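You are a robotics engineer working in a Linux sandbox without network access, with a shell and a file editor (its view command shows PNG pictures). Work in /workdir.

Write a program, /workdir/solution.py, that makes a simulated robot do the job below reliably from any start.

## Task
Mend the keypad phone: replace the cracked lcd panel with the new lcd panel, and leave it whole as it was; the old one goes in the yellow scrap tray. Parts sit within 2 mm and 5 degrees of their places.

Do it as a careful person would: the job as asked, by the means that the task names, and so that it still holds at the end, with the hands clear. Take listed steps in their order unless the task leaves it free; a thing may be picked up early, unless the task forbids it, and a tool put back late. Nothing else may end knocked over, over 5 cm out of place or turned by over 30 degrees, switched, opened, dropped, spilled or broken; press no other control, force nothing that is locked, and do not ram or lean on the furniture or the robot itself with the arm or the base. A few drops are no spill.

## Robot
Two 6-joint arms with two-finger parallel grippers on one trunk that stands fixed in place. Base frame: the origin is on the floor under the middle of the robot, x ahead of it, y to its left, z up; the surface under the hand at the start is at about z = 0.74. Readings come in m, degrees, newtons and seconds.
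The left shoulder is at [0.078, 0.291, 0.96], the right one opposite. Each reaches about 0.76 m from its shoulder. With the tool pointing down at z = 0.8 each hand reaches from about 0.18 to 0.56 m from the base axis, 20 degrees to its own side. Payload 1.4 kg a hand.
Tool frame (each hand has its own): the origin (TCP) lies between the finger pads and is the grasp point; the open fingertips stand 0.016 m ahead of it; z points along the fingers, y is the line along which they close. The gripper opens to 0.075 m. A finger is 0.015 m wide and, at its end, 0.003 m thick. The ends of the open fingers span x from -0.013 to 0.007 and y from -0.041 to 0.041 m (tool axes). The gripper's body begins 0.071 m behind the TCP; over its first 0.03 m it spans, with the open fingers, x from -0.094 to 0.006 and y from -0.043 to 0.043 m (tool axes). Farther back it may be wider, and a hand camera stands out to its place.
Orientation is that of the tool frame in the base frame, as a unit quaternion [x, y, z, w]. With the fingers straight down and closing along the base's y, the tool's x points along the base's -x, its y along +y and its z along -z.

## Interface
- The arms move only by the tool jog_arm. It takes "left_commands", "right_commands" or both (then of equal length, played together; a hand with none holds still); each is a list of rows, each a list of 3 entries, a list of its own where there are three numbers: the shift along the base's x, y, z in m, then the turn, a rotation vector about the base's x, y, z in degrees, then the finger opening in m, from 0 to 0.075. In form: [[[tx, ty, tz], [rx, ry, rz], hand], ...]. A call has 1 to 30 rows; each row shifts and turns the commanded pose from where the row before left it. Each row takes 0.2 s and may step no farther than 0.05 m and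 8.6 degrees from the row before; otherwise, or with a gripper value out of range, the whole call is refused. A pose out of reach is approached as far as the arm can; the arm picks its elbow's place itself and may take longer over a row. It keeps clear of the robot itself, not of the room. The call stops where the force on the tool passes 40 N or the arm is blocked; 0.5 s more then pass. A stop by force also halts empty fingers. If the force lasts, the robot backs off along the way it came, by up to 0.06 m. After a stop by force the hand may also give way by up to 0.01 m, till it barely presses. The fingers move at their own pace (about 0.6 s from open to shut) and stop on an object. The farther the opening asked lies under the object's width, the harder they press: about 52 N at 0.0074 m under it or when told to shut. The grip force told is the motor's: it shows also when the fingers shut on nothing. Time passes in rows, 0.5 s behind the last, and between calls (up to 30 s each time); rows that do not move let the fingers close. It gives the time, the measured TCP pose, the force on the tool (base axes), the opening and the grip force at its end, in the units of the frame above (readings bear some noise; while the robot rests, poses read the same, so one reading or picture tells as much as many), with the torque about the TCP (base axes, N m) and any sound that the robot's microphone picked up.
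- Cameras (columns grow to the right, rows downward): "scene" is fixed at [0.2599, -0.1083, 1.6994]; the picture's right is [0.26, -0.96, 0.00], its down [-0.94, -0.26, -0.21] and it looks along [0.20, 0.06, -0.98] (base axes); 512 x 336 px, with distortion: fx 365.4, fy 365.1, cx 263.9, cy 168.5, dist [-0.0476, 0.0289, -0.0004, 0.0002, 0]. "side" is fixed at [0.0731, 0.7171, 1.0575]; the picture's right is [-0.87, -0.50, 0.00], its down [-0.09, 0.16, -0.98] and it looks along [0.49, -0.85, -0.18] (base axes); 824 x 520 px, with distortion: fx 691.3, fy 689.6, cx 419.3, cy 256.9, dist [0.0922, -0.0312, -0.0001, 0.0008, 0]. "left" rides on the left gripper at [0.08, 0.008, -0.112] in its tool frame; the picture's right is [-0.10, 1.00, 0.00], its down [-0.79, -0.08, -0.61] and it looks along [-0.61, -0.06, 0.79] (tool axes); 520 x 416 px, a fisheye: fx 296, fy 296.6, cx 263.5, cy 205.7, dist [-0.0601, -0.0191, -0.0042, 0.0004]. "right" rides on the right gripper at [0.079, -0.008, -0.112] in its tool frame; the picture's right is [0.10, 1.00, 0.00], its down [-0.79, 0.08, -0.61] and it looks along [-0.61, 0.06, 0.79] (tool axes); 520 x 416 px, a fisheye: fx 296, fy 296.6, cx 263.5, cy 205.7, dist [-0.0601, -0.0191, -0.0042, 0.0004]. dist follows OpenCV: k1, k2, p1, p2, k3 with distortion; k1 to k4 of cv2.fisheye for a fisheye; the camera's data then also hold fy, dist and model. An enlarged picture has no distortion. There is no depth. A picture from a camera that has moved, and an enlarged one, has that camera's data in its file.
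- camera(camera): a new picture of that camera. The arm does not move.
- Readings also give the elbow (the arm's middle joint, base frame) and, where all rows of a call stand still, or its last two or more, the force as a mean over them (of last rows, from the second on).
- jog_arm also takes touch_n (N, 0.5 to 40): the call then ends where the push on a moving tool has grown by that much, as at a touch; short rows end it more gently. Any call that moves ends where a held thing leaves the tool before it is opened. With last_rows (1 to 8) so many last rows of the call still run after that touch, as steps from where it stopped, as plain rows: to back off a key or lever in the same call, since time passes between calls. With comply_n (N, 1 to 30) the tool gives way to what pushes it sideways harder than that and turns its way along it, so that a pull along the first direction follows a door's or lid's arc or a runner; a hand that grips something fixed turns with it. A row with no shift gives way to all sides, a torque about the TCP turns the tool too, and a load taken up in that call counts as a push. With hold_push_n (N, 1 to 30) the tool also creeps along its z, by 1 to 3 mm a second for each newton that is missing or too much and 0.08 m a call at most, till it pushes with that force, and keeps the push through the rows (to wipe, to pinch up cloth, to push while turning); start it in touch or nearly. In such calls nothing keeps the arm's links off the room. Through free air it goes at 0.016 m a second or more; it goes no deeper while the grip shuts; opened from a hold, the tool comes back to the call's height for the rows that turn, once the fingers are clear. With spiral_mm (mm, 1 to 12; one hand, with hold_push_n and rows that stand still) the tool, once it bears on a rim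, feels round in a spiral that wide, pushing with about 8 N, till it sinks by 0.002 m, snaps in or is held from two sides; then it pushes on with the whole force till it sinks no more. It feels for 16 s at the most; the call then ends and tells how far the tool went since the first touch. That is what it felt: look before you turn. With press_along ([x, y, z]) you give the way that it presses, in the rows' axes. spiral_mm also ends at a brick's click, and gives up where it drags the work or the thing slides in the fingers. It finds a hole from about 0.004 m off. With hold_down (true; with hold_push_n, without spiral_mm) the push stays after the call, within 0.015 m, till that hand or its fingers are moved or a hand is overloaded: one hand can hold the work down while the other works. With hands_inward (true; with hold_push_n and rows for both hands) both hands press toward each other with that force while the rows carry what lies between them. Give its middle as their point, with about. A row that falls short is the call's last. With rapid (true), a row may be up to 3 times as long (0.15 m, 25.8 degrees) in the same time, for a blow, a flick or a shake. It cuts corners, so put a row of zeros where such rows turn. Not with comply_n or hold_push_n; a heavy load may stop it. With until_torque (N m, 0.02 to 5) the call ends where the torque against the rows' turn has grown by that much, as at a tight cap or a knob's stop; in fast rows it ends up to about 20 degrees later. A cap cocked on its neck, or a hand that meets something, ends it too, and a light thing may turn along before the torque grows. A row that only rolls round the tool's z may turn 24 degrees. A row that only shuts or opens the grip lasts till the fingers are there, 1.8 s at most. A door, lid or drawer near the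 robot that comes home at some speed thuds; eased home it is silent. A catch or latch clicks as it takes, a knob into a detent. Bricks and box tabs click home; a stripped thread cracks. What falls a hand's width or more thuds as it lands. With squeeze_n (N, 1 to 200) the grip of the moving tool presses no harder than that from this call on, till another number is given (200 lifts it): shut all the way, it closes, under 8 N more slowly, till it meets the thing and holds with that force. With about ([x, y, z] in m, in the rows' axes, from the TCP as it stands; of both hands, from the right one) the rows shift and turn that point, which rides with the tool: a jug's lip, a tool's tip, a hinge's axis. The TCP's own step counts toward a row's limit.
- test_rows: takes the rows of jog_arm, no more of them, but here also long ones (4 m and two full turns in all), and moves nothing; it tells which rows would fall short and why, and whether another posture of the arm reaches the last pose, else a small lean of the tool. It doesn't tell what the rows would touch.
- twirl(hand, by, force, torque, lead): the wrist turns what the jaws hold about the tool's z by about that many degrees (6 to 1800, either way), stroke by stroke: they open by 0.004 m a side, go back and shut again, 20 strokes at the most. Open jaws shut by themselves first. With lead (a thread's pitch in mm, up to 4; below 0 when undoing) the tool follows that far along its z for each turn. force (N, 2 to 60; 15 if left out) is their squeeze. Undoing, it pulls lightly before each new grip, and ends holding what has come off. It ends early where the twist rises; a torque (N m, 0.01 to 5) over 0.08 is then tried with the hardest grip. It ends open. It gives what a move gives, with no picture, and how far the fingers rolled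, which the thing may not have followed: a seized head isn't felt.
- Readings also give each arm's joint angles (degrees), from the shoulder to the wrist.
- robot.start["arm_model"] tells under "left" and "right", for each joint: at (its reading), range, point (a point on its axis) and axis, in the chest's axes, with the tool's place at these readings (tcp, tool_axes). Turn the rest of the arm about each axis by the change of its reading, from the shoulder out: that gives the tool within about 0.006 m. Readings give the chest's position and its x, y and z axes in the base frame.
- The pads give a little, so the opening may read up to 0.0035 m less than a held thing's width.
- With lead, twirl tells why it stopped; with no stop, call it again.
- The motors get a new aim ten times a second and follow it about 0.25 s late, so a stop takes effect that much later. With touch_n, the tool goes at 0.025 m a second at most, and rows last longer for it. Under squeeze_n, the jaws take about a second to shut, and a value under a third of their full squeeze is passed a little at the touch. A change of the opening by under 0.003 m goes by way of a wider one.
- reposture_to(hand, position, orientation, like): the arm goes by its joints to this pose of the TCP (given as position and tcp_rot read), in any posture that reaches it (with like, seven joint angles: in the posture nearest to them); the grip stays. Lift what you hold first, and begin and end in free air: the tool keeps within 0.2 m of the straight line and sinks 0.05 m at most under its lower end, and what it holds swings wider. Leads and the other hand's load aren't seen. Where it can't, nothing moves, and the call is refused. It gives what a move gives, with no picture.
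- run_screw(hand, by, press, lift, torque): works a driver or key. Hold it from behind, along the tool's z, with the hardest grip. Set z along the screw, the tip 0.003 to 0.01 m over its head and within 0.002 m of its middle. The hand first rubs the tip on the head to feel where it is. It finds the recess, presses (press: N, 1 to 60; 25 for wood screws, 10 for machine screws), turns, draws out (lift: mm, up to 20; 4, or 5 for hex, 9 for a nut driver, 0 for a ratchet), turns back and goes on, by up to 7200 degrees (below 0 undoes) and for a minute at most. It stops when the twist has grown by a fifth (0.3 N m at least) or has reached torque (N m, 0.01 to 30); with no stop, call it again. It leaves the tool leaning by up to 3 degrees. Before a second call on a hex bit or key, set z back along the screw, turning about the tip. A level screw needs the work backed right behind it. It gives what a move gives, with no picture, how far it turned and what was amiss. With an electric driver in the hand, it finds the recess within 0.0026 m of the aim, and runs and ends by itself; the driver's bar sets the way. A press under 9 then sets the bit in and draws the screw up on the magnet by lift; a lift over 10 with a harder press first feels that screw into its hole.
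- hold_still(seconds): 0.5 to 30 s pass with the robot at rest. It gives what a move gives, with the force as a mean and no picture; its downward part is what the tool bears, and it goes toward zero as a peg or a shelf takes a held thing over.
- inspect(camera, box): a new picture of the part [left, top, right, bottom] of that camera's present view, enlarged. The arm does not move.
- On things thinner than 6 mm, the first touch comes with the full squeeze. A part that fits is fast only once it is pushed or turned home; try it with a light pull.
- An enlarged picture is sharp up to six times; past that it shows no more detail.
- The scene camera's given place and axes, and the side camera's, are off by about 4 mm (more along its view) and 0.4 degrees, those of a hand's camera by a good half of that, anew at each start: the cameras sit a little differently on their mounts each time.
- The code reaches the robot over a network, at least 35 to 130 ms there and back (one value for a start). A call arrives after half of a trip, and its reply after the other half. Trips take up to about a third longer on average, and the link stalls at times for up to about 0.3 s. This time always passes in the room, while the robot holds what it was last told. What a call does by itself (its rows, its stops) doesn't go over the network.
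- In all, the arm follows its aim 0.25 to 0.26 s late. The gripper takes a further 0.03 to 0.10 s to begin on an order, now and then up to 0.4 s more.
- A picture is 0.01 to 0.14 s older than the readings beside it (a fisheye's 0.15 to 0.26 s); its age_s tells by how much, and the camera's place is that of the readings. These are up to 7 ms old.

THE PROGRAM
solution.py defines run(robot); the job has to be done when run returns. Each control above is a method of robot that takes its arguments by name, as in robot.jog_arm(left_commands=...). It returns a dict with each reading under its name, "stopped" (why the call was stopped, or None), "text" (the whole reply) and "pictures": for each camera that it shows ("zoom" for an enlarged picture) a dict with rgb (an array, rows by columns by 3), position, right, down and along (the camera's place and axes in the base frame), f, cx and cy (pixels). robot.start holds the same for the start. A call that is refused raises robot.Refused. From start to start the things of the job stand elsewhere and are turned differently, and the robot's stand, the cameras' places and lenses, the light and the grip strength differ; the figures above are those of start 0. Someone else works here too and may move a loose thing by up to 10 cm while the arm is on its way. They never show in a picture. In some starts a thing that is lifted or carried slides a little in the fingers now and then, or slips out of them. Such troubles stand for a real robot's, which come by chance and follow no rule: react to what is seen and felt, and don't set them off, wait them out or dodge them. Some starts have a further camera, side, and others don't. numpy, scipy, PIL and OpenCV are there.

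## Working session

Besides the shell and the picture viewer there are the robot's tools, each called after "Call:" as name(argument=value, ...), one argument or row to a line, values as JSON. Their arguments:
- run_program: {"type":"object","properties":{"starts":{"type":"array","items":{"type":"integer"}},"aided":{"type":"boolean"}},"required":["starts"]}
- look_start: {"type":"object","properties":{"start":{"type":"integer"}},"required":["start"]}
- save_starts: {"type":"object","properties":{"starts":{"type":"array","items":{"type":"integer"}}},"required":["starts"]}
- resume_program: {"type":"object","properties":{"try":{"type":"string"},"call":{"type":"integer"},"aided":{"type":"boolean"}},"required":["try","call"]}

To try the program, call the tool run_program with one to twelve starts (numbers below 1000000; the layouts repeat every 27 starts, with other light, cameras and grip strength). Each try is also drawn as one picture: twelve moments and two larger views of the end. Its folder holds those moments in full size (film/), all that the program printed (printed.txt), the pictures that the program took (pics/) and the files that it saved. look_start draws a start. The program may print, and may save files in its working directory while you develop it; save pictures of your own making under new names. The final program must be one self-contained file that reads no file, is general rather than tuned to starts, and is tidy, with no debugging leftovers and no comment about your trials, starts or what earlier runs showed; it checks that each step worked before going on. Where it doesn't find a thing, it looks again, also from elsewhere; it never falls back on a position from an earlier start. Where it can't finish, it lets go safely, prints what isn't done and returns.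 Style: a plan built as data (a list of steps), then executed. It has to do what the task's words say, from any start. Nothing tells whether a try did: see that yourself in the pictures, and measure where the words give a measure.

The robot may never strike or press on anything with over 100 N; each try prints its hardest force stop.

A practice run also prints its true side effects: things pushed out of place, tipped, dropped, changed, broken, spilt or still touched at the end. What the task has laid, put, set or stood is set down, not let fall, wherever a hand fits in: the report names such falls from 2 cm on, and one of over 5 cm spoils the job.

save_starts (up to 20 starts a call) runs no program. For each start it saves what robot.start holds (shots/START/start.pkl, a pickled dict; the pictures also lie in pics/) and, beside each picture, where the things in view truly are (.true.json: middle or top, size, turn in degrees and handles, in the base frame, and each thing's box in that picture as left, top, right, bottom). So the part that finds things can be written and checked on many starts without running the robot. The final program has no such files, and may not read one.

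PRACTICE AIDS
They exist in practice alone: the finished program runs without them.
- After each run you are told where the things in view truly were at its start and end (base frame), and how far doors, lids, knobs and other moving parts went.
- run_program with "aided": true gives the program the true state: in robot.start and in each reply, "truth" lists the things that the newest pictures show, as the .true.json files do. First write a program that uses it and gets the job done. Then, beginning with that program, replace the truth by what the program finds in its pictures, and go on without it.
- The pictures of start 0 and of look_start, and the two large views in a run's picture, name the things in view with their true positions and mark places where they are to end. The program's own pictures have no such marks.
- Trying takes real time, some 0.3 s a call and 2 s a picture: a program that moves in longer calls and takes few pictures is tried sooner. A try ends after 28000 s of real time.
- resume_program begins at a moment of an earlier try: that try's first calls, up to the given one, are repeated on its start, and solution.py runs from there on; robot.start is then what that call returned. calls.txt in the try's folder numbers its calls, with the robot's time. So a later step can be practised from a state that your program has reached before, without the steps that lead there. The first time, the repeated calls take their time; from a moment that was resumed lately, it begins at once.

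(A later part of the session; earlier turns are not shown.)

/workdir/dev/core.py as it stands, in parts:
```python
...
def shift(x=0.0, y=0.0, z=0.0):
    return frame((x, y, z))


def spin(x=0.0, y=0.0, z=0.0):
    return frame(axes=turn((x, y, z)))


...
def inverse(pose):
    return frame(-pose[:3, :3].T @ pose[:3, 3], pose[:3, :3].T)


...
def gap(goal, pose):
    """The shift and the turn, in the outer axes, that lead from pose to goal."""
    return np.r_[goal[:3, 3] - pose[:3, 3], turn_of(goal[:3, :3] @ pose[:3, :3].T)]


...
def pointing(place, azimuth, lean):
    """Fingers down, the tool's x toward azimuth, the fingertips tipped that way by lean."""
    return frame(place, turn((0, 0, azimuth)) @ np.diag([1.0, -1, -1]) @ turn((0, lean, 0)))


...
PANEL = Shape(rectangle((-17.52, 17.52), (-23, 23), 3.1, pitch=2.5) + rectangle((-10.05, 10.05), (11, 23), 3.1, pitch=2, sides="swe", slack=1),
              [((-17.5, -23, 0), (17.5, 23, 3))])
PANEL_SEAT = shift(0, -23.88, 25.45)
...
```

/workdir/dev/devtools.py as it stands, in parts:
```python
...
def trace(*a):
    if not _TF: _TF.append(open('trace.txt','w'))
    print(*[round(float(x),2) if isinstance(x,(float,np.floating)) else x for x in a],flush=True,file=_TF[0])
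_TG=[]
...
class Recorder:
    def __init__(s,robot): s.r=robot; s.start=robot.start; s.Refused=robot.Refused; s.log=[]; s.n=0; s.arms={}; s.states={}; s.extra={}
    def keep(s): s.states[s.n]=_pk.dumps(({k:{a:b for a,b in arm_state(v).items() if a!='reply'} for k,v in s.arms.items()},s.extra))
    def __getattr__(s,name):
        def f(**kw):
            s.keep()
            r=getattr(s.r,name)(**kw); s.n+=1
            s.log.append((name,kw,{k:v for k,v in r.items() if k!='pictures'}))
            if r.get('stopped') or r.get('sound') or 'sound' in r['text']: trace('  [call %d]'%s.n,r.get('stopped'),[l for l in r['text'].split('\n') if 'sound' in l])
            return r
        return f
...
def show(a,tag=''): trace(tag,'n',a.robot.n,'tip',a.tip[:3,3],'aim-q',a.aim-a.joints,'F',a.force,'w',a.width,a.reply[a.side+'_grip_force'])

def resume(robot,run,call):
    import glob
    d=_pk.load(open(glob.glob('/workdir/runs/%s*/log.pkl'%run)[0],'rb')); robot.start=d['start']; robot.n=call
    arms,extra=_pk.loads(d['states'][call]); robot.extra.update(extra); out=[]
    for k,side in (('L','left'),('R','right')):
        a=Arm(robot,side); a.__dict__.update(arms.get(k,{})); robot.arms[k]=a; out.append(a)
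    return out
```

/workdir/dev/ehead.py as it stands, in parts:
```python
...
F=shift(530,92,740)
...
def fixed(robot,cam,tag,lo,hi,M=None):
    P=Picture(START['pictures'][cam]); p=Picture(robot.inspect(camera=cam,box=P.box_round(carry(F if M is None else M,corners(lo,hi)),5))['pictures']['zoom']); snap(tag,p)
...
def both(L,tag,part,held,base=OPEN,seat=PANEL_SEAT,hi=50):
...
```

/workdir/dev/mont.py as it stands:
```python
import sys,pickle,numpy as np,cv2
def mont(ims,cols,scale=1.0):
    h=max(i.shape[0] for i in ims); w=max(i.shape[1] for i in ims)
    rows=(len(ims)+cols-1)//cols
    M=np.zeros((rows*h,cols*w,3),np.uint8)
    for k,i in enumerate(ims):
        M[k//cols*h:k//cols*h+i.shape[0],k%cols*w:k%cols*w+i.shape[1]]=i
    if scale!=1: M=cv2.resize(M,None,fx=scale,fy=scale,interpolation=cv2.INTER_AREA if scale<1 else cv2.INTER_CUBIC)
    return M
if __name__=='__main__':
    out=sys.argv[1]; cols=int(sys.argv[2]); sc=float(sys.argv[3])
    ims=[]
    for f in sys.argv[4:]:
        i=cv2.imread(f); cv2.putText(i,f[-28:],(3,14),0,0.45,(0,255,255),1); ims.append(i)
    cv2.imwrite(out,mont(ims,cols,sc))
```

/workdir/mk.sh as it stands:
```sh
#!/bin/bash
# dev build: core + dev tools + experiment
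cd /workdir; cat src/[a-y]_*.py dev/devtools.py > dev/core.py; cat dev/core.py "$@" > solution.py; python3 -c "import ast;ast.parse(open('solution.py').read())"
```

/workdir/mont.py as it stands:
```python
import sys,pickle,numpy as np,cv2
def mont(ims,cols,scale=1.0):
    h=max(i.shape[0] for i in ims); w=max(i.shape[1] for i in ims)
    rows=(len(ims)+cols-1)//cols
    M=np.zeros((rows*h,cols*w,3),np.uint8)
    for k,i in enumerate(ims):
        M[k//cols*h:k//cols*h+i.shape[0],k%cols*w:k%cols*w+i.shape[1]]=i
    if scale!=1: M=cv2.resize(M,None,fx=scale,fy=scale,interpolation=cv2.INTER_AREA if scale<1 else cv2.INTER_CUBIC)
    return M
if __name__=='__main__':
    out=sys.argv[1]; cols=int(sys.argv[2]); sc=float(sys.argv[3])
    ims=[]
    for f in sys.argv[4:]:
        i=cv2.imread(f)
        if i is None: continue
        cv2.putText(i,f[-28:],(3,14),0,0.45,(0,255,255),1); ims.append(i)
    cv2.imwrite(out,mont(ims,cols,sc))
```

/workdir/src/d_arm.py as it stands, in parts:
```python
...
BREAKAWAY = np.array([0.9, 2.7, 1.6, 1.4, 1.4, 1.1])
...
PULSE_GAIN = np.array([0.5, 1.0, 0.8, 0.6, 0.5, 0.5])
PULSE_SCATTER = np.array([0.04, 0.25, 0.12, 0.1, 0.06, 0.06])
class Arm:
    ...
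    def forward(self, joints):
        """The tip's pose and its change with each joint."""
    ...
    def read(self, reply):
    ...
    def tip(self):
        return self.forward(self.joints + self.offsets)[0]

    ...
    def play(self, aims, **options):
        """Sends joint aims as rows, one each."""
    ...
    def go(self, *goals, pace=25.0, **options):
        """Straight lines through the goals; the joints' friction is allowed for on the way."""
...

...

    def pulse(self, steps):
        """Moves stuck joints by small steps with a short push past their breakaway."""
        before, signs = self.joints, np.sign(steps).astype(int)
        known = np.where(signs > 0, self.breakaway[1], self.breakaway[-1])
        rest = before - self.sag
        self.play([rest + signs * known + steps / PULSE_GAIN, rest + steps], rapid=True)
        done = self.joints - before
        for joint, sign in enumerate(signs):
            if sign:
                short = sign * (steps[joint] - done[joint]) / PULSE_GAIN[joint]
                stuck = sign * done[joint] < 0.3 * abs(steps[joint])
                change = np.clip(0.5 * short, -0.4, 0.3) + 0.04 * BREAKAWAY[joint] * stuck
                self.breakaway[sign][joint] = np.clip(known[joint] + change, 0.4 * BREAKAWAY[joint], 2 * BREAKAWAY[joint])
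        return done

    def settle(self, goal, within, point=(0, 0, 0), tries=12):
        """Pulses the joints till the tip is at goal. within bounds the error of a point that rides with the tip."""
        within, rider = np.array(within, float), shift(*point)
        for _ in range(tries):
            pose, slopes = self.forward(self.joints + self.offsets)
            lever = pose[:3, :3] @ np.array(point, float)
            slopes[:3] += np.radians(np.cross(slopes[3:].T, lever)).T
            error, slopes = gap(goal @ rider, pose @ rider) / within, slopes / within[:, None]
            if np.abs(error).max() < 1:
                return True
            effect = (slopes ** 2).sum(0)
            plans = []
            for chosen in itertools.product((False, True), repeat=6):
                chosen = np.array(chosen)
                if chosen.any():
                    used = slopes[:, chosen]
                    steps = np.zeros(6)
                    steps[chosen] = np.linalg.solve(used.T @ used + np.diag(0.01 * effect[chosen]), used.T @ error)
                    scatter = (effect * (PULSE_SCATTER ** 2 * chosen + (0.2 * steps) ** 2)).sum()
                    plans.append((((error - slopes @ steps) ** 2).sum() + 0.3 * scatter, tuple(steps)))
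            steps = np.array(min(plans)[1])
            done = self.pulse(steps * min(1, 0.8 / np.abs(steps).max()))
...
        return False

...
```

View /workdir/v/m.jpg

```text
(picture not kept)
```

```bash
cd /workdir && python3 - <<'EOF'
s=open('/workdir/src/d_arm.py').read()
s=s.replace('''            trace("   pulse", error * within, steps, done)\n''','''            trace2("   pulse", error * within, steps, done)\n''')
s=s.replace("PULSE_GAIN =","STIFFNESS = np.array([1400, 1400, 1400, 175, 175, 175])\nPULSE_GAIN =")
s=s.replace('''    def pulse(self''','''    def strain(self, force):
        """How far the joints' aims must lie ahead of them for the tip to push with that force (N)."""
        return np.degrees(self.forward(self.joints)[1][:3].T @ np.array(force, float)) / STIFFNESS

    def pulse(self''')
open('/workdir/src/d_arm.py','w').write(s)
s=open('/workdir/dev/devtools.py').read()
s=s.replace("class Recorder","""_TG=[]
def trace2(*a):
    if not _TG: _TG.append(open('trace2.txt','w'))
    print(*a,flush=True,file=_TG[0])
class Recorder""")
open('/workdir/dev/devtools.py','w').write(s)
EOF
cat > dev/e8.py <<'EOF'
def main(robot,st):
    L,R=resume(robot,'016',128)
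    L.play([L.aim])
    held=inverse(pointing((0,-24,26),270,5))@PANEL_SEAT@shift(0,0,0)
    held[:3,3]=(-0.28,0.02,0.5)
    e=np.eye(6)
    for i,(dx,dy,dw) in enumerate([(1.8,1.5,0),(2.5,0.8,0.5),(1.2,2.4,-0.5),(2.5,2.5,0),(1,0.8,0.3)]):
        T=F@shift(dx,dy,4.5)@PANEL_SEAT@spin(2.3,-2.2,dw)
        L.go(shift(z=3)@T@inverse(held),pace=4)
        for k in range(3):
            L.settle(T@inverse(held),(0.6,0.6,1,0.5,0.5,0.4),held[:3,3],tries=6); held=both(L,'h%d%d'%(i,k),PANEL,held)
            if (np.abs(gap(T,L.tip@held))<(0.8,0.8,1.2,.8,.8,0.5)).all(): break
        q0=L.joints; side=L.strain((-1,-1,0))
        L.play([q0+e[1]*1.9,q0+e[1]*2.2,q0+e[1]*2.2]); held=both(L,' touch%d'%i,PANEL,held)
        L.play([q0+e[1]*2.2+side*f for f in (1,1.5,2,2.5,2.5)]); held=both(L,' push%d'%i,PANEL,held)
        a=q0+side*2.5
        L.play([a+e[1]*d+e[5]*w for d,w in ((2.8,0),(3.2,0.8),(3.2,1.5),(3.2,0),(3.5,-.8),(3.5,-1.5),(3.5,0),(3.8,.8),(3.8,1.5),(3.8,0),(4,-1.5),(4,0))]); held=both(L,' twist%d'%i,PANEL,held); show(L)
        fixed(robot,'side','s%d'%i,(-25,-52,24),(10,4,32))
        L.play([L.joints]); L.go(shift(z=9)@L.tip,pace=3)
EOF
./mk.sh dev/ehead.py dev/e8.py
```

```text
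(no output)
```

Call:
resume_program(
  try="016_start0",
  call=128,
)

```text
start 0: the program ran to its end; ended at 264 s after 149 calls; force stops 0; side effects: kp cracked is still touched; picture: runs/018_start0/film.png
truly, at the start (base frame, m): new lcd panel middle [0.549, -0.059, 0.742], turned -57.0 degrees; front housing middle [0.53, 0.092, 0.768], turned -90.0 degrees; rear housing middle [0.53, 0.092, 0.772], turned -90.0 degrees; red back cover middle [0.53, 0.092, 0.777], turned -90.0 degrees; scrap tray top [0.396, 0.026, 0.744], turned 2.0 degrees; yellow scrap tray middle [0.396, 0.026, 0.752], turned 2.0 degrees; purple cell middle [0.455, -0.233, 0.772], turned 98.0 degrees; purple cell middle [0.505, -0.233, 0.772], turned -90.0 degrees; purple cell middle [0.455, -0.283, 0.772], turned 145.0 degrees; purple cell middle [0.505, -0.283, 0.772], turned -43.0 degrees; purple cell middle [0.455, -0.333, 0.772], turned -168.0 degrees; purple cell middle [0.505, -0.333, 0.772], turned 4.0 degrees; purple cell middle [0.455, -0.383, 0.772], turned -121.0 degrees; purple cell middle [0.505, -0.383, 0.772], turned 51.0 degrees; blue control board middle [0.59, -0.308, 0.755], turned -92.0 degrees
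truly, at the end (base frame, m): new lcd panel middle [0.549, -0.059, 0.742], turned -57.0 degrees; green main board middle [0.549, 0.283, 0.749], turned -90.0 degrees; tiny loudspeaker middle [0.549, 0.245, 0.751], turned -90.0 degrees; camera module middle [0.549, 0.264, 0.752], turned -90.0 degrees; front housing middle [0.53, 0.092, 0.768], turned -90.0 degrees; rear housing middle [0.474, 0.281, 0.753], turned -90.0 degrees; red back cover middle [0.474, 0.281, 0.758], turned -90.0 degrees; cracked lcd panel middle [0.528, 0.066, 0.777], turned -90.0 degrees; scrap tray top [0.396, 0.026, 0.744], turned 2.0 degrees; yellow scrap tray middle [0.396, 0.026, 0.752], turned 2.0 degrees; leaflet middle [0.769, -0.001, 0.873], turned -79.0 degrees; purple cell middle [0.455, -0.233, 0.772], turned 98.0 degrees; purple cell middle [0.505, -0.233, 0.772], turned -90.0 degrees; purple cell middle [0.455, -0.283, 0.772], turned 145.0 degrees; purple cell middle [0.505, -0.283, 0.772], turned -43.0 degrees; purple cell middle [0.455, -0.333, 0.772], turned -168.0 degrees
```

```bash
cd /workdir/runs/018_start0; cut -c1-200 trace.txt | sed 's/corr \[[^]]*\]//'; python3 ../../mont.py ../../v/m.jpg 3 0.6 s0.png s1.png s2.png s3.png s4.png
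```

```text
h00 n 137 0.93 0.93  PART [ 1.39  2.74  2.46 -2.57 -2.29 -0.24] held [-1.40 -0.01  0.79]
h01 n 144 0.88 0.96  PART [ 2.03  0.06  6.11  4.50 -3.16  0.26] held [-0.18  0.04  0.25]
h02 n 148 0.94 0.93  PART [ 1.60  1.23  5.09  2.54 -1.98 -0.11] held [-0.20  0.05  0.26]
 touch0 n 150 0.93 0.96  PART [ 1.27  1.33  4.38  2.60 -1.52 -0.07] held [-0.17  0.06  0.23]
 push0 n 152 0.91 0.98  PART [-0.33 -0.15  2.83  1.97 -1.49 -0.14] held [-0.23  0.02  0.28]
 twist0 n 154 0.93 0.95  PART [-0.23  0.76  0.17 -1.97 -1.48 -0.14] held [-1.28 -0.02  0.52]
 n 154 tip [529.74  67.60 766.15] aim-q [ 0.97  3.16  0.69  1.64 -2.40 -0.62] F [-2.20  4.90  6.50] w 34.1 12.6
h10 n 165 0.81 0.85  PART [ 4.07 -6.60  6.86  1.05 -3.67  0.18] held [-0.31  0.04  0.14]
h11 n 172 0.9 0.91  PART [ 0.29  3.50  1.79  3.09 -0.57  0.63] held [-0.06  0.06 -0.36]
h12 n 179 0.85 0.82  PART [ 4.81  0.72  2.98  3.28 -4.97  0.02] held [-0.67 -0.01 -0.25]
 touch1 n 181 0.86 0.76  PART [ 4.75  0.37  3.01  3.91 -5.61 -0.01] held [-0.33 -0.05 -0.36]
 push1 n 183 0.86 0.89  PART [ 3.75 -0.85  2.72  2.70 -1.91  0.23] held [-0.15  0.02 -0.25]
 twist1 n 185 0.85 0.91  PART [ 3.60 -1.03  1.90  0.44 -2.00  0.38] held [-0.01  0.00 -0.54]
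 n 185 tip [533.62  67.11 766.81] aim-q [ 0.90  3.28  1.21  1.29 -2.74 -0.55] F [2.30 1.70 8.20] w 34.1 12.4
h20 n 192 0.89 0.82  PART [-0.13  0.29  2.45  2.79 -5.92 -0.58] held [-0.11 -0.03 -0.74]
h21 n 199 0.91 0.98  PART [ 0.68  3.38  4.85 -1.77 -0.69 -0.30] held [-1.36 -0.01  0.12]
h22 n 206 0.88 1.0  PART [ 0.15  4.10  2.75  1.68 -1.71 -0.38] held [-1.37  0.02  0.04]
 touch2 n 208 0.89 1.0  PART [-0.15  4.11  2.08  1.78 -1.05 -0.36] held [-1.31  0.04 -0.03]
 push2 n 210 0.88 1.0  PART [-0.12  4.18  1.92  1.61 -1.75 -0.41] held [-1.42  0.03  0.09]
 twist2 n 212 0.87 1.0  PART [-0.19  2.99  1.82  1.52 -0.48 -0.27] held [-1.29  0.01 -0.08]
 n 212 tip [529.82  69.84 767.01] aim-q [ 1.07  3.54  0.67  1.39 -2.90 -0.61] F [0.60 3.20 6.30] w 34.1 12.1
h30 n 223 0.9 0.84  PART [-2.08 -0.23  3.44 -0.06 -5.40 -0.32] held [-0.51  0.02 -0.59]
h31 n 230 0.9 0.93  PART [ 3.06  1.61  4.15 -1.42 -1.69 -0.15] held [-1.27  0.05 -0.27]
h32 n 237 0.89 0.98  PART [ 3.42  1.07  7.58  0.47 -3.44  0.53] held [-0.08 -0.06 -2.10]
 touch3 n 239 0.9 0.96  PART [ 2.46  3.21  3.30  1.91 -3.75 -0.16] held [-1.38  0.03 -0.07]
 push3 n 241 0.89 1.0  PART [ 2.03  2.76  3.32  1.64 -3.68 -0.10] held [-1.41  0.03 -0.06]
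 twist3 n 243 0.88 0.96  PART [ 0.63  0.60  3.18  2.07 -1.76 -0.14] held [-1.00  0.07 -0.44]
 n 243 tip [530.74  67.83 768.01] aim-q [ 0.98  3.38  0.66  1.22 -2.64 -0.43] F [4.40 0.60 7.30] w 34.0 12.0
h40 n 254 0.9 0.96  PART [-0.42  0.76  3.37  1.85 -2.40  0.18] held [-1.14  0.06 -0.31]
h41 n 261 0.89 0.96  PART [ 0.28  1.36  3.40  1.69 -3.48  0.26] held [-1.31  0.03 -0.13]
h42 n 268 0.89 0.96  PART [-0.91  0.22  4.59  1.04 -3.38  0.18] held [-1.37  0.03 -0.06]
 touch4 n 270 0.91 0.96  PART [-0.97 -0.04  4.58  0.99 -2.70  0.22] held [-1.19  0.05 -0.31]
 push4 n 272 0.91 0.93  PART [-1.89 -1.78  4.91  2.02 -0.72  0.49] held [-0.54  0.10 -0.99]
 twist4 n 274 0.9 0.89  PART [-2.16 -1.36  3.45  0.74 -5.08  0.26] held [-0.81  0.00 -0.44]
 n 274 tip [527.89  66.05 768.32] aim-q [ 1.07  3.54  0.65  1.20 -2.67 -0.63] F [2.20 1.70 7.60] w 34.1 11.9
```

View /workdir/v/m.jpg

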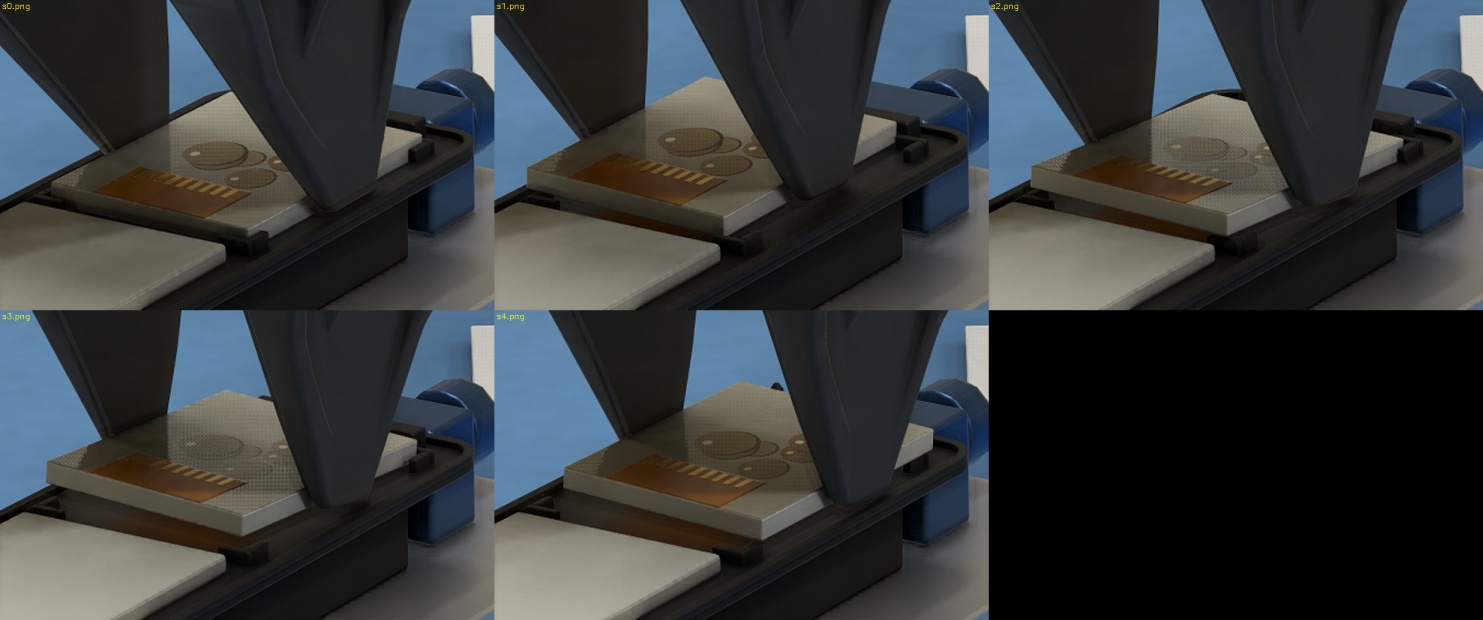

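```bash
cd /workdir && ls . src dev && wc -l src/* dev/*.py && cat mk.sh && cat src/a_geom.py src/b_vision.py
```

```text
.:
dev
dump.py
mk.sh
mont.py
pics
runs
shots
solution.py
src
start0
v

dev:
__pycache__
core.py
devtools.py
e1.py
e2.py
e3.py
e4.py
e5.py
e6.py
e7.py
e8.py
ehead.py
fit.py
kin.py
lab.py
mont.py
off.py
plot.py
t1.py
t2.py
t3.py
t4.py
t5.py
t6.py
t7.py
t8.py

src:
a_geom.py
b_vision.py
c_shapes.py
d_arm.py
   85 src/a_geom.py
  230 src/b_vision.py
   45 src/c_shapes.py
  185 src/d_arm.py
  587 dev/core.py
   42 dev/devtools.py
   22 dev/e1.py
   15 dev/e2.py
   21 dev/e3.py
   15 dev/e4.py
   17 dev/e5.py
   24 dev/e6.py
   16 dev/e7.py
   19 dev/e8.py
   30 dev/ehead.py
  133 dev/fit.py
   48 dev/kin.py
   92 dev/lab.py
   15 dev/mont.py
   69 dev/off.py
   17 dev/plot.py
   21 dev/t1.py
    8 dev/t2.py
   18 dev/t3.py
   18 dev/t4.py
   11 dev/t5.py
   14 dev/t6.py
    6 dev/t7.py
   39 dev/t8.py
 1862 total
#!/bin/bash
# dev build: core + dev tools + experiment
cd /workdir; cat src/[a-y]_*.py dev/devtools.py > dev/core.py; cat dev/core.py "$@" > solution.py; python3 -c "import ast;ast.parse(open('solution.py').read())"
import itertools
import time

import cv2
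import numpy as np
from scipy.ndimage import gaussian_filter1d
from scipy.spatial.transform import Rotation

cv2.setNumThreads(1)


# ---------------------------------------------------------------- geometry (mm, 4 x 4 poses)

def turn(vector):
    """Rotation matrix of a rotation vector in degrees."""
    return cv2.Rodrigues(np.radians(np.asarray(vector, float)))[0]


def turn_of(matrix):
    return np.degrees(Rotation.from_matrix(matrix[:3, :3]).as_rotvec())


def frame(place=(0, 0, 0), axes=None):
    pose = np.eye(4)
    pose[:3, 3] = place
    if axes is not None:
        pose[:3, :3] = axes
    return pose


def shift(x=0.0, y=0.0, z=0.0):
    return frame((x, y, z))


def spin(x=0.0, y=0.0, z=0.0):
    return frame(axes=turn((x, y, z)))


def nudged(step):
    return frame(step[:3], turn(step[3:]))


def inverse(pose):
    return frame(-pose[:3, :3].T @ pose[:3, 3], pose[:3, :3].T)


def carry(pose, points):
    return np.asarray(points, float) @ pose[:3, :3].T + pose[:3, 3]


def gap(goal, pose):
    """The shift and the turn, in the outer axes, that lead from pose to goal."""
    return np.r_[goal[:3, 3] - pose[:3, 3], turn_of(goal[:3, :3] @ pose[:3, :3].T)]


def moved(pose, step):
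    return frame(pose[:3, 3] + step[:3], turn(step[3:]) @ pose[:3, :3])


def heading(pose):
    return np.degrees(np.arctan2(pose[1, 0], pose[0, 0]))


def tilt(pose):
    return np.degrees(np.arccos(np.clip(pose[2, 2], -1, 1)))


def level(pose):
    return frame(pose[:3, 3], turn((0, 0, heading(pose))))


def squared(axes):
    u, _, v = np.linalg.svd(np.array(axes, float))
    return u @ v


def pointing(place, azimuth, lean):
    """Fingers down, the tool's x toward azimuth, the fingertips tipped that way by lean."""
    return frame(place, turn((0, 0, azimuth)) @ np.diag([1.0, -1, -1]) @ turn((0, lean, 0)))


def corners(low, high):
    return np.array(list(itertools.product(*zip(low, high))), float)


# ---------------------------------------------------------------- pictures

class Picture:
    def __init__(self, data, pose=None):
        self.rgb = np.asarray(data["rgb"])
        self.size = np.array(self.rgb.shape[1::-1])
        self.focal = np.array([data["f"], data.get("fy", data["f"])])
        self.centre = np.array([data["cx"], data["cy"]])
        self.lens, self.dist = data.get("model"), data.get("dist")
        axes = squared(np.array([data["right"], data["down"], data["along"]]).T)
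        self.pose = frame(np.array(data["position"]) * 1000, axes) if pose is None else pose

    def pixels(self, seen):
        """Pixels of points given in the camera's frame."""
        flat = seen[:, :2] / np.maximum(seen[:, 2:], 1e-3)
        if self.lens == "fisheye":
            radius = np.hypot(seen[:, 0], seen[:, 1]) + 1e-9
            angle = np.arctan2(radius, seen[:, 2])
            bent = angle * np.polyval([*self.dist[::-1], 1], angle ** 2)
            flat = seen[:, :2] * (bent / radius)[:, None]
        elif self.lens:
            k1, k2, _, _, k3 = self.dist
            flat = flat * np.polyval([k3, k2, k1, 1], np.minimum((flat ** 2).sum(1), 1.5))[:, None]
        return flat * self.focal + self.centre

    def project(self, points):
        return self.pixels(carry(inverse(self.pose), points))

    def holds(self, pixels, margin=3):
        return ((pixels > margin) & (pixels < self.size - 1 - margin)).all(1)

    def sample(self, pixels):
        pixels = pixels.astype(np.float32)
        return cv2.remap(self.rgb.astype(np.float32), pixels[..., 0], pixels[..., 1], cv2.INTER_LINEAR,
                         borderMode=cv2.BORDER_REPLICATE)

    def box_round(self, points, margin):
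        pixels = self.project(points)
        low = np.clip(pixels.min(0) - margin, 0, self.size - 30)
        high = np.clip(pixels.max(0) + margin, low + 30, self.size)
        return [int(v) for v in (*low, *high)]


class Outline:
    """Points on a thing's edges, each with the edge's direction and its outward side."""

    def __init__(self, points, along, outward, slack):
        self.points, self.along, self.outward = (np.array(v, float) for v in (points, along, outward))
        self.slack = np.broadcast_to(slack, len(self.points))

    def __add__(self, other):
        return Outline(*(np.concatenate([a, b]) for a, b in zip(vars(self).values(), vars(other).values())))

    def only(self, chosen):
        return Outline(*(v[chosen] for v in vars(self).values()))

    def at(self, pose):
        axes = pose[:3, :3].T
        return Outline(carry(pose, self.points), self.along @ axes, self.outward @ axes, self.slack)


def flat_outline(points, outward, z, slack):
    outward = np.c_[np.array(outward, float), np.zeros(len(points))]
    return Outline(np.c_[np.array(points, float), np.full(len(points), z)], np.cross((0, 0, 1), outward), outward, slack)


def rectangle(xs, ys, z, radius=0.0, pitch=4.0, sides="nsew", slack=0.1):
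    """The rim of a level face. slack tells how far the wall under it may face the camera."""
    points, outward = [], []
    inset = max(radius, 0.7)
    for side, normal, edge, span in (("s", (0, -1), ys[0], xs), ("n", (0, 1), ys[1], xs),
                                     ("w", (-1, 0), xs[0], ys), ("e", (1, 0), xs[1], ys)):
        if side in sides:
            count = max(2, round((span[1] - span[0] - 2 * inset) / pitch))
            for t in np.linspace(span[0] + inset, span[1] - inset, 2 * count + 1)[1::2]:
                points.append((t, edge) if side in "ns" else (edge, t))
                outward.append(normal)
    for i, j in itertools.product((0, 1), repeat=2):
        if radius > 2 and "we"[i] in sides and "sn"[j] in sides:
            sign = np.array([2 * i - 1, 2 * j - 1])
            for angle in np.radians((15, 45, 75)):
                normal = sign * (np.cos(angle), np.sin(angle))
                points.append((xs[i], ys[j]) + radius * (normal - sign))
                outward.append(normal)
    return flat_outline(points, outward, z, slack)


def ellipse(x, y, z, a, b, count=12):
    angles = np.arange(count) * 2 * np.pi / count
    round_ = np.c_[np.cos(angles), np.sin(angles)]
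    normals = round_ / (a, b)
    return flat_outline((x, y) + round_ * (a, b), normals / np.linalg.norm(normals, axis=1)[:, None], z, 1.0)


def circle(x, y, z, radius, count=12):
    return ellipse(x, y, z, radius, radius, count)


def screened(eye, points, blocks):
    """Which points lie behind one of the blocks (pose, low corner, high corner) as seen from eye."""
    hidden = np.zeros(len(points), bool)
    for pose, low, high in blocks:
        start = carry(inverse(pose), points)
        way = carry(inverse(pose), eye) - start + 1e-9
        near, far = (low - start) / way, (high - start) / way
        enter, leave = np.minimum(near, far).max(1), np.maximum(near, far).min(1)
        hidden |= (enter < leave) & (enter > 0.002) & (enter < 1)
    return hidden


def find_edges(picture, pixels, normals, reach):
    """How far along each normal the likeliest colour edge lies, and how strong it is."""
    steps = np.arange(-reach - 2, reach + 2.01, 0.25)
    line = pixels[:, None] + normals[:, None] * steps[None, :, None]
    across = normals[:, None, ::-1] * (-1.5, 1.5)
    profile = sum(picture.sample(line + k * across) for k in (-1, 0, 1)) / 3
    slope = 4 * np.linalg.norm(gaussian_filter1d(profile, 2.5, axis=1, order=1), axis=2)
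    peak = np.zeros(slope.shape, bool)
    peak[:, 8:-8] = (slope[:, 8:-8] >= slope[:, 7:-9]) & (slope[:, 8:-8] > slope[:, 9:-7])
    best = np.clip((peak * np.sqrt(slope) * np.exp(-0.5 * (steps / reach) ** 2)).argmax(1), 1, len(steps) - 2)
    rows = np.arange(len(pixels))
    before, at, after = (slope[rows, best + k] for k in (-1, 0, 1))
    between = np.clip(0.5 * (before - after) / np.minimum(before - 2 * at + after, -1e-6), -1, 1)
    return steps[best] + 0.25 * between, at * peak[rows, best]


class Shape:
    """An outline and the boxes (low corner, high corner) of the same thing that can hide parts of it."""

    def __init__(self, outline, boxes=()):
        self.outline, self.boxes = outline, list(boxes)

    def __add__(self, other):
        return Shape(self.outline + other.outline, self.boxes + other.boxes)

    def blocks(self, pose):
        return [(pose, low, high) for low, high in self.boxes]

    def seen(self, picture, pose, blocks):
        """The outline's points that show in the picture, their pixels and the edges' normals there."""
        placed, eye = self.outline.at(pose), picture.pose[:3, 3]
        sight = eye - placed.points
        facing = (sight * placed.outward).sum(1) / np.linalg.norm(sight, axis=1)
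        pixels = picture.project(placed.points)
        shown = (facing < placed.slack) & picture.holds(pixels) & ~screened(eye, placed.points, [*blocks, *self.blocks(pose)])
        tangents = picture.project(placed.points + 0.05 * placed.along) - pixels
        normals = tangents[:, ::-1] * (1, -1) / (np.linalg.norm(tangents, axis=1)[:, None] + 1e-9)
        return self.outline.points[shown], pixels[shown], normals[shown]


class Fit:
    """A pose, the share and count of outline points that lie on edges, and the pose's uncertainty."""

    def __init__(self, pose, share=0.0, count=0, spread=np.full(6, 99.0)):
        self.pose, self.share, self.count, self.spread = pose, share, count, spread


LOOSE = (30, 30, 30, 15, 15, 15)


def track(picture, shape, pose, reaches=(12, 8, 5, 3, 2, 2), blocks=(), doubt=LOOSE, prior=None):
    """Fits a shape to the picture's edges, starting from pose. doubt is how far it may be from prior."""
    prior = pose if prior is None else prior
    view = inverse(picture.pose)
    firmness = 0.5 / np.array(doubt, float)
    for reach in reaches:
        points, pixels, normals = shape.seen(picture, pose, blocks)
        if len(points) < 8:
            return Fit(pose)
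        offsets, strength = find_edges(picture, pixels, normals, reach)
        edges = pixels + normals * offsets[:, None]

        def misfit(trial):
            return ((picture.pixels(carry(view @ trial, points)) - edges) * normals).sum(1)

        errors = misfit(pose)
        slopes = np.array([(misfit(pose @ nudged(0.01 * axis)) - errors) / 0.01 for axis in np.eye(6)]).T
        away = inverse(prior) @ pose
        away = np.r_[away[:3, 3], turn_of(away)]
        step = np.zeros(6)
        for scale in np.geomspace(reach, max(0.3, reach / 6), 6):
            weights = (strength > 3) / (1 + ((errors + slopes @ step) / scale) ** 2)
            normal = slopes.T @ (slopes * weights[:, None]) + np.diag(firmness ** 2)
            step = -np.linalg.solve(normal, slopes.T @ (weights * errors) + firmness ** 2 * away)
        pose = pose @ nudged(step)
    good = (np.abs(misfit(pose)) < 0.7) & (strength > 3)
    return Fit(pose, good.mean(), good.sum(), 0.5 * np.sqrt(np.diag(np.linalg.inv(normal))))


def edge_field(picture, blur):
    """For each pixel, the cosine and sine of twice the edge normal's angle, scaled by how clear the edge is."""
    image = cv2.GaussianBlur(picture.rgb.astype(np.float32), (0, 0), 1.0)
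    gx, gy = (cv2.Sobel(image, -1, *order, scale=1 / 8) for order in ((1, 0), (0, 1)))
    xx, yy, xy = ((a * b).sum(2) for a, b in ((gx, gx), (gy, gy), (gx, gy)))
    return cv2.GaussianBlur(np.dstack([xx - yy, 2 * xy]) / (xx + yy + 25)[..., None], (0, 0), blur)


def sweep(picture, shape, poses, span, blocks=(), keep=4):
    """The level shifts of the poses, up to span, that lay the outline best on the picture's edges."""
    scale = picture.focal[0] / np.linalg.norm(poses[0][:3, 3] - picture.pose[:3, 3])
    pitch = max(3 / scale, span / 20)
    field = edge_field(picture, 0.7 * pitch * scale)
    steps = np.arange(-round(span / pitch), round(span / pitch) + 1) * pitch
    shifts = np.array([(x, y, 0) for x in steps for y in steps])
    found = []
    for pose in poses:
        points, _, normals = shape.seen(picture, pose, blocks)
        if len(points) < 8:
            continue
        pixels = picture.project((carry(pose, points) + shifts[:, None]).reshape(-1, 3)).reshape(len(shifts), -1, 2)
        values = cv2.remap(field, *np.moveaxis(pixels.astype(np.float32), 2, 0), cv2.INTER_LINEAR)
        doubled = np.c_[normals[:, 0] ** 2 - normals[:, 1] ** 2, 2 * normals[:, 0] * normals[:, 1]]
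        scores = (values * doubled).sum(2).mean(1).reshape(len(steps), -1).astype(np.float32)
        peaks = np.flatnonzero(scores >= cv2.dilate(scores, np.ones((3, 3))))
        found += [(scores.flat[peak], shift(*shifts[peak]) @ pose) for peak in peaks]
    return [pose for _, pose in sorted(found, key=lambda item: -item[0])[:keep]]


def locate(picture, shape, pose, span, turns=(0,), lifts=(0,), blocks=(), doubt=LOOSE, keep=4, enough=0.85):
    """The best fit of a shape within span of pose, also tried at those turns about its z and those heights."""
    guesses = [shift(z=lift) @ pose @ spin(z=angle) for angle in turns for lift in lifts]
    best = Fit(pose)
    for guess in sweep(picture, shape, guesses, span, blocks, keep):
        fit = track(picture, shape, guess, blocks=blocks, doubt=doubt)
        fit = track(picture, shape, fit.pose, (4, 2, 2), blocks, doubt, guess)
        if fit.count > best.count:
            best = fit
        if best.share > enough:
            break
    return best
```

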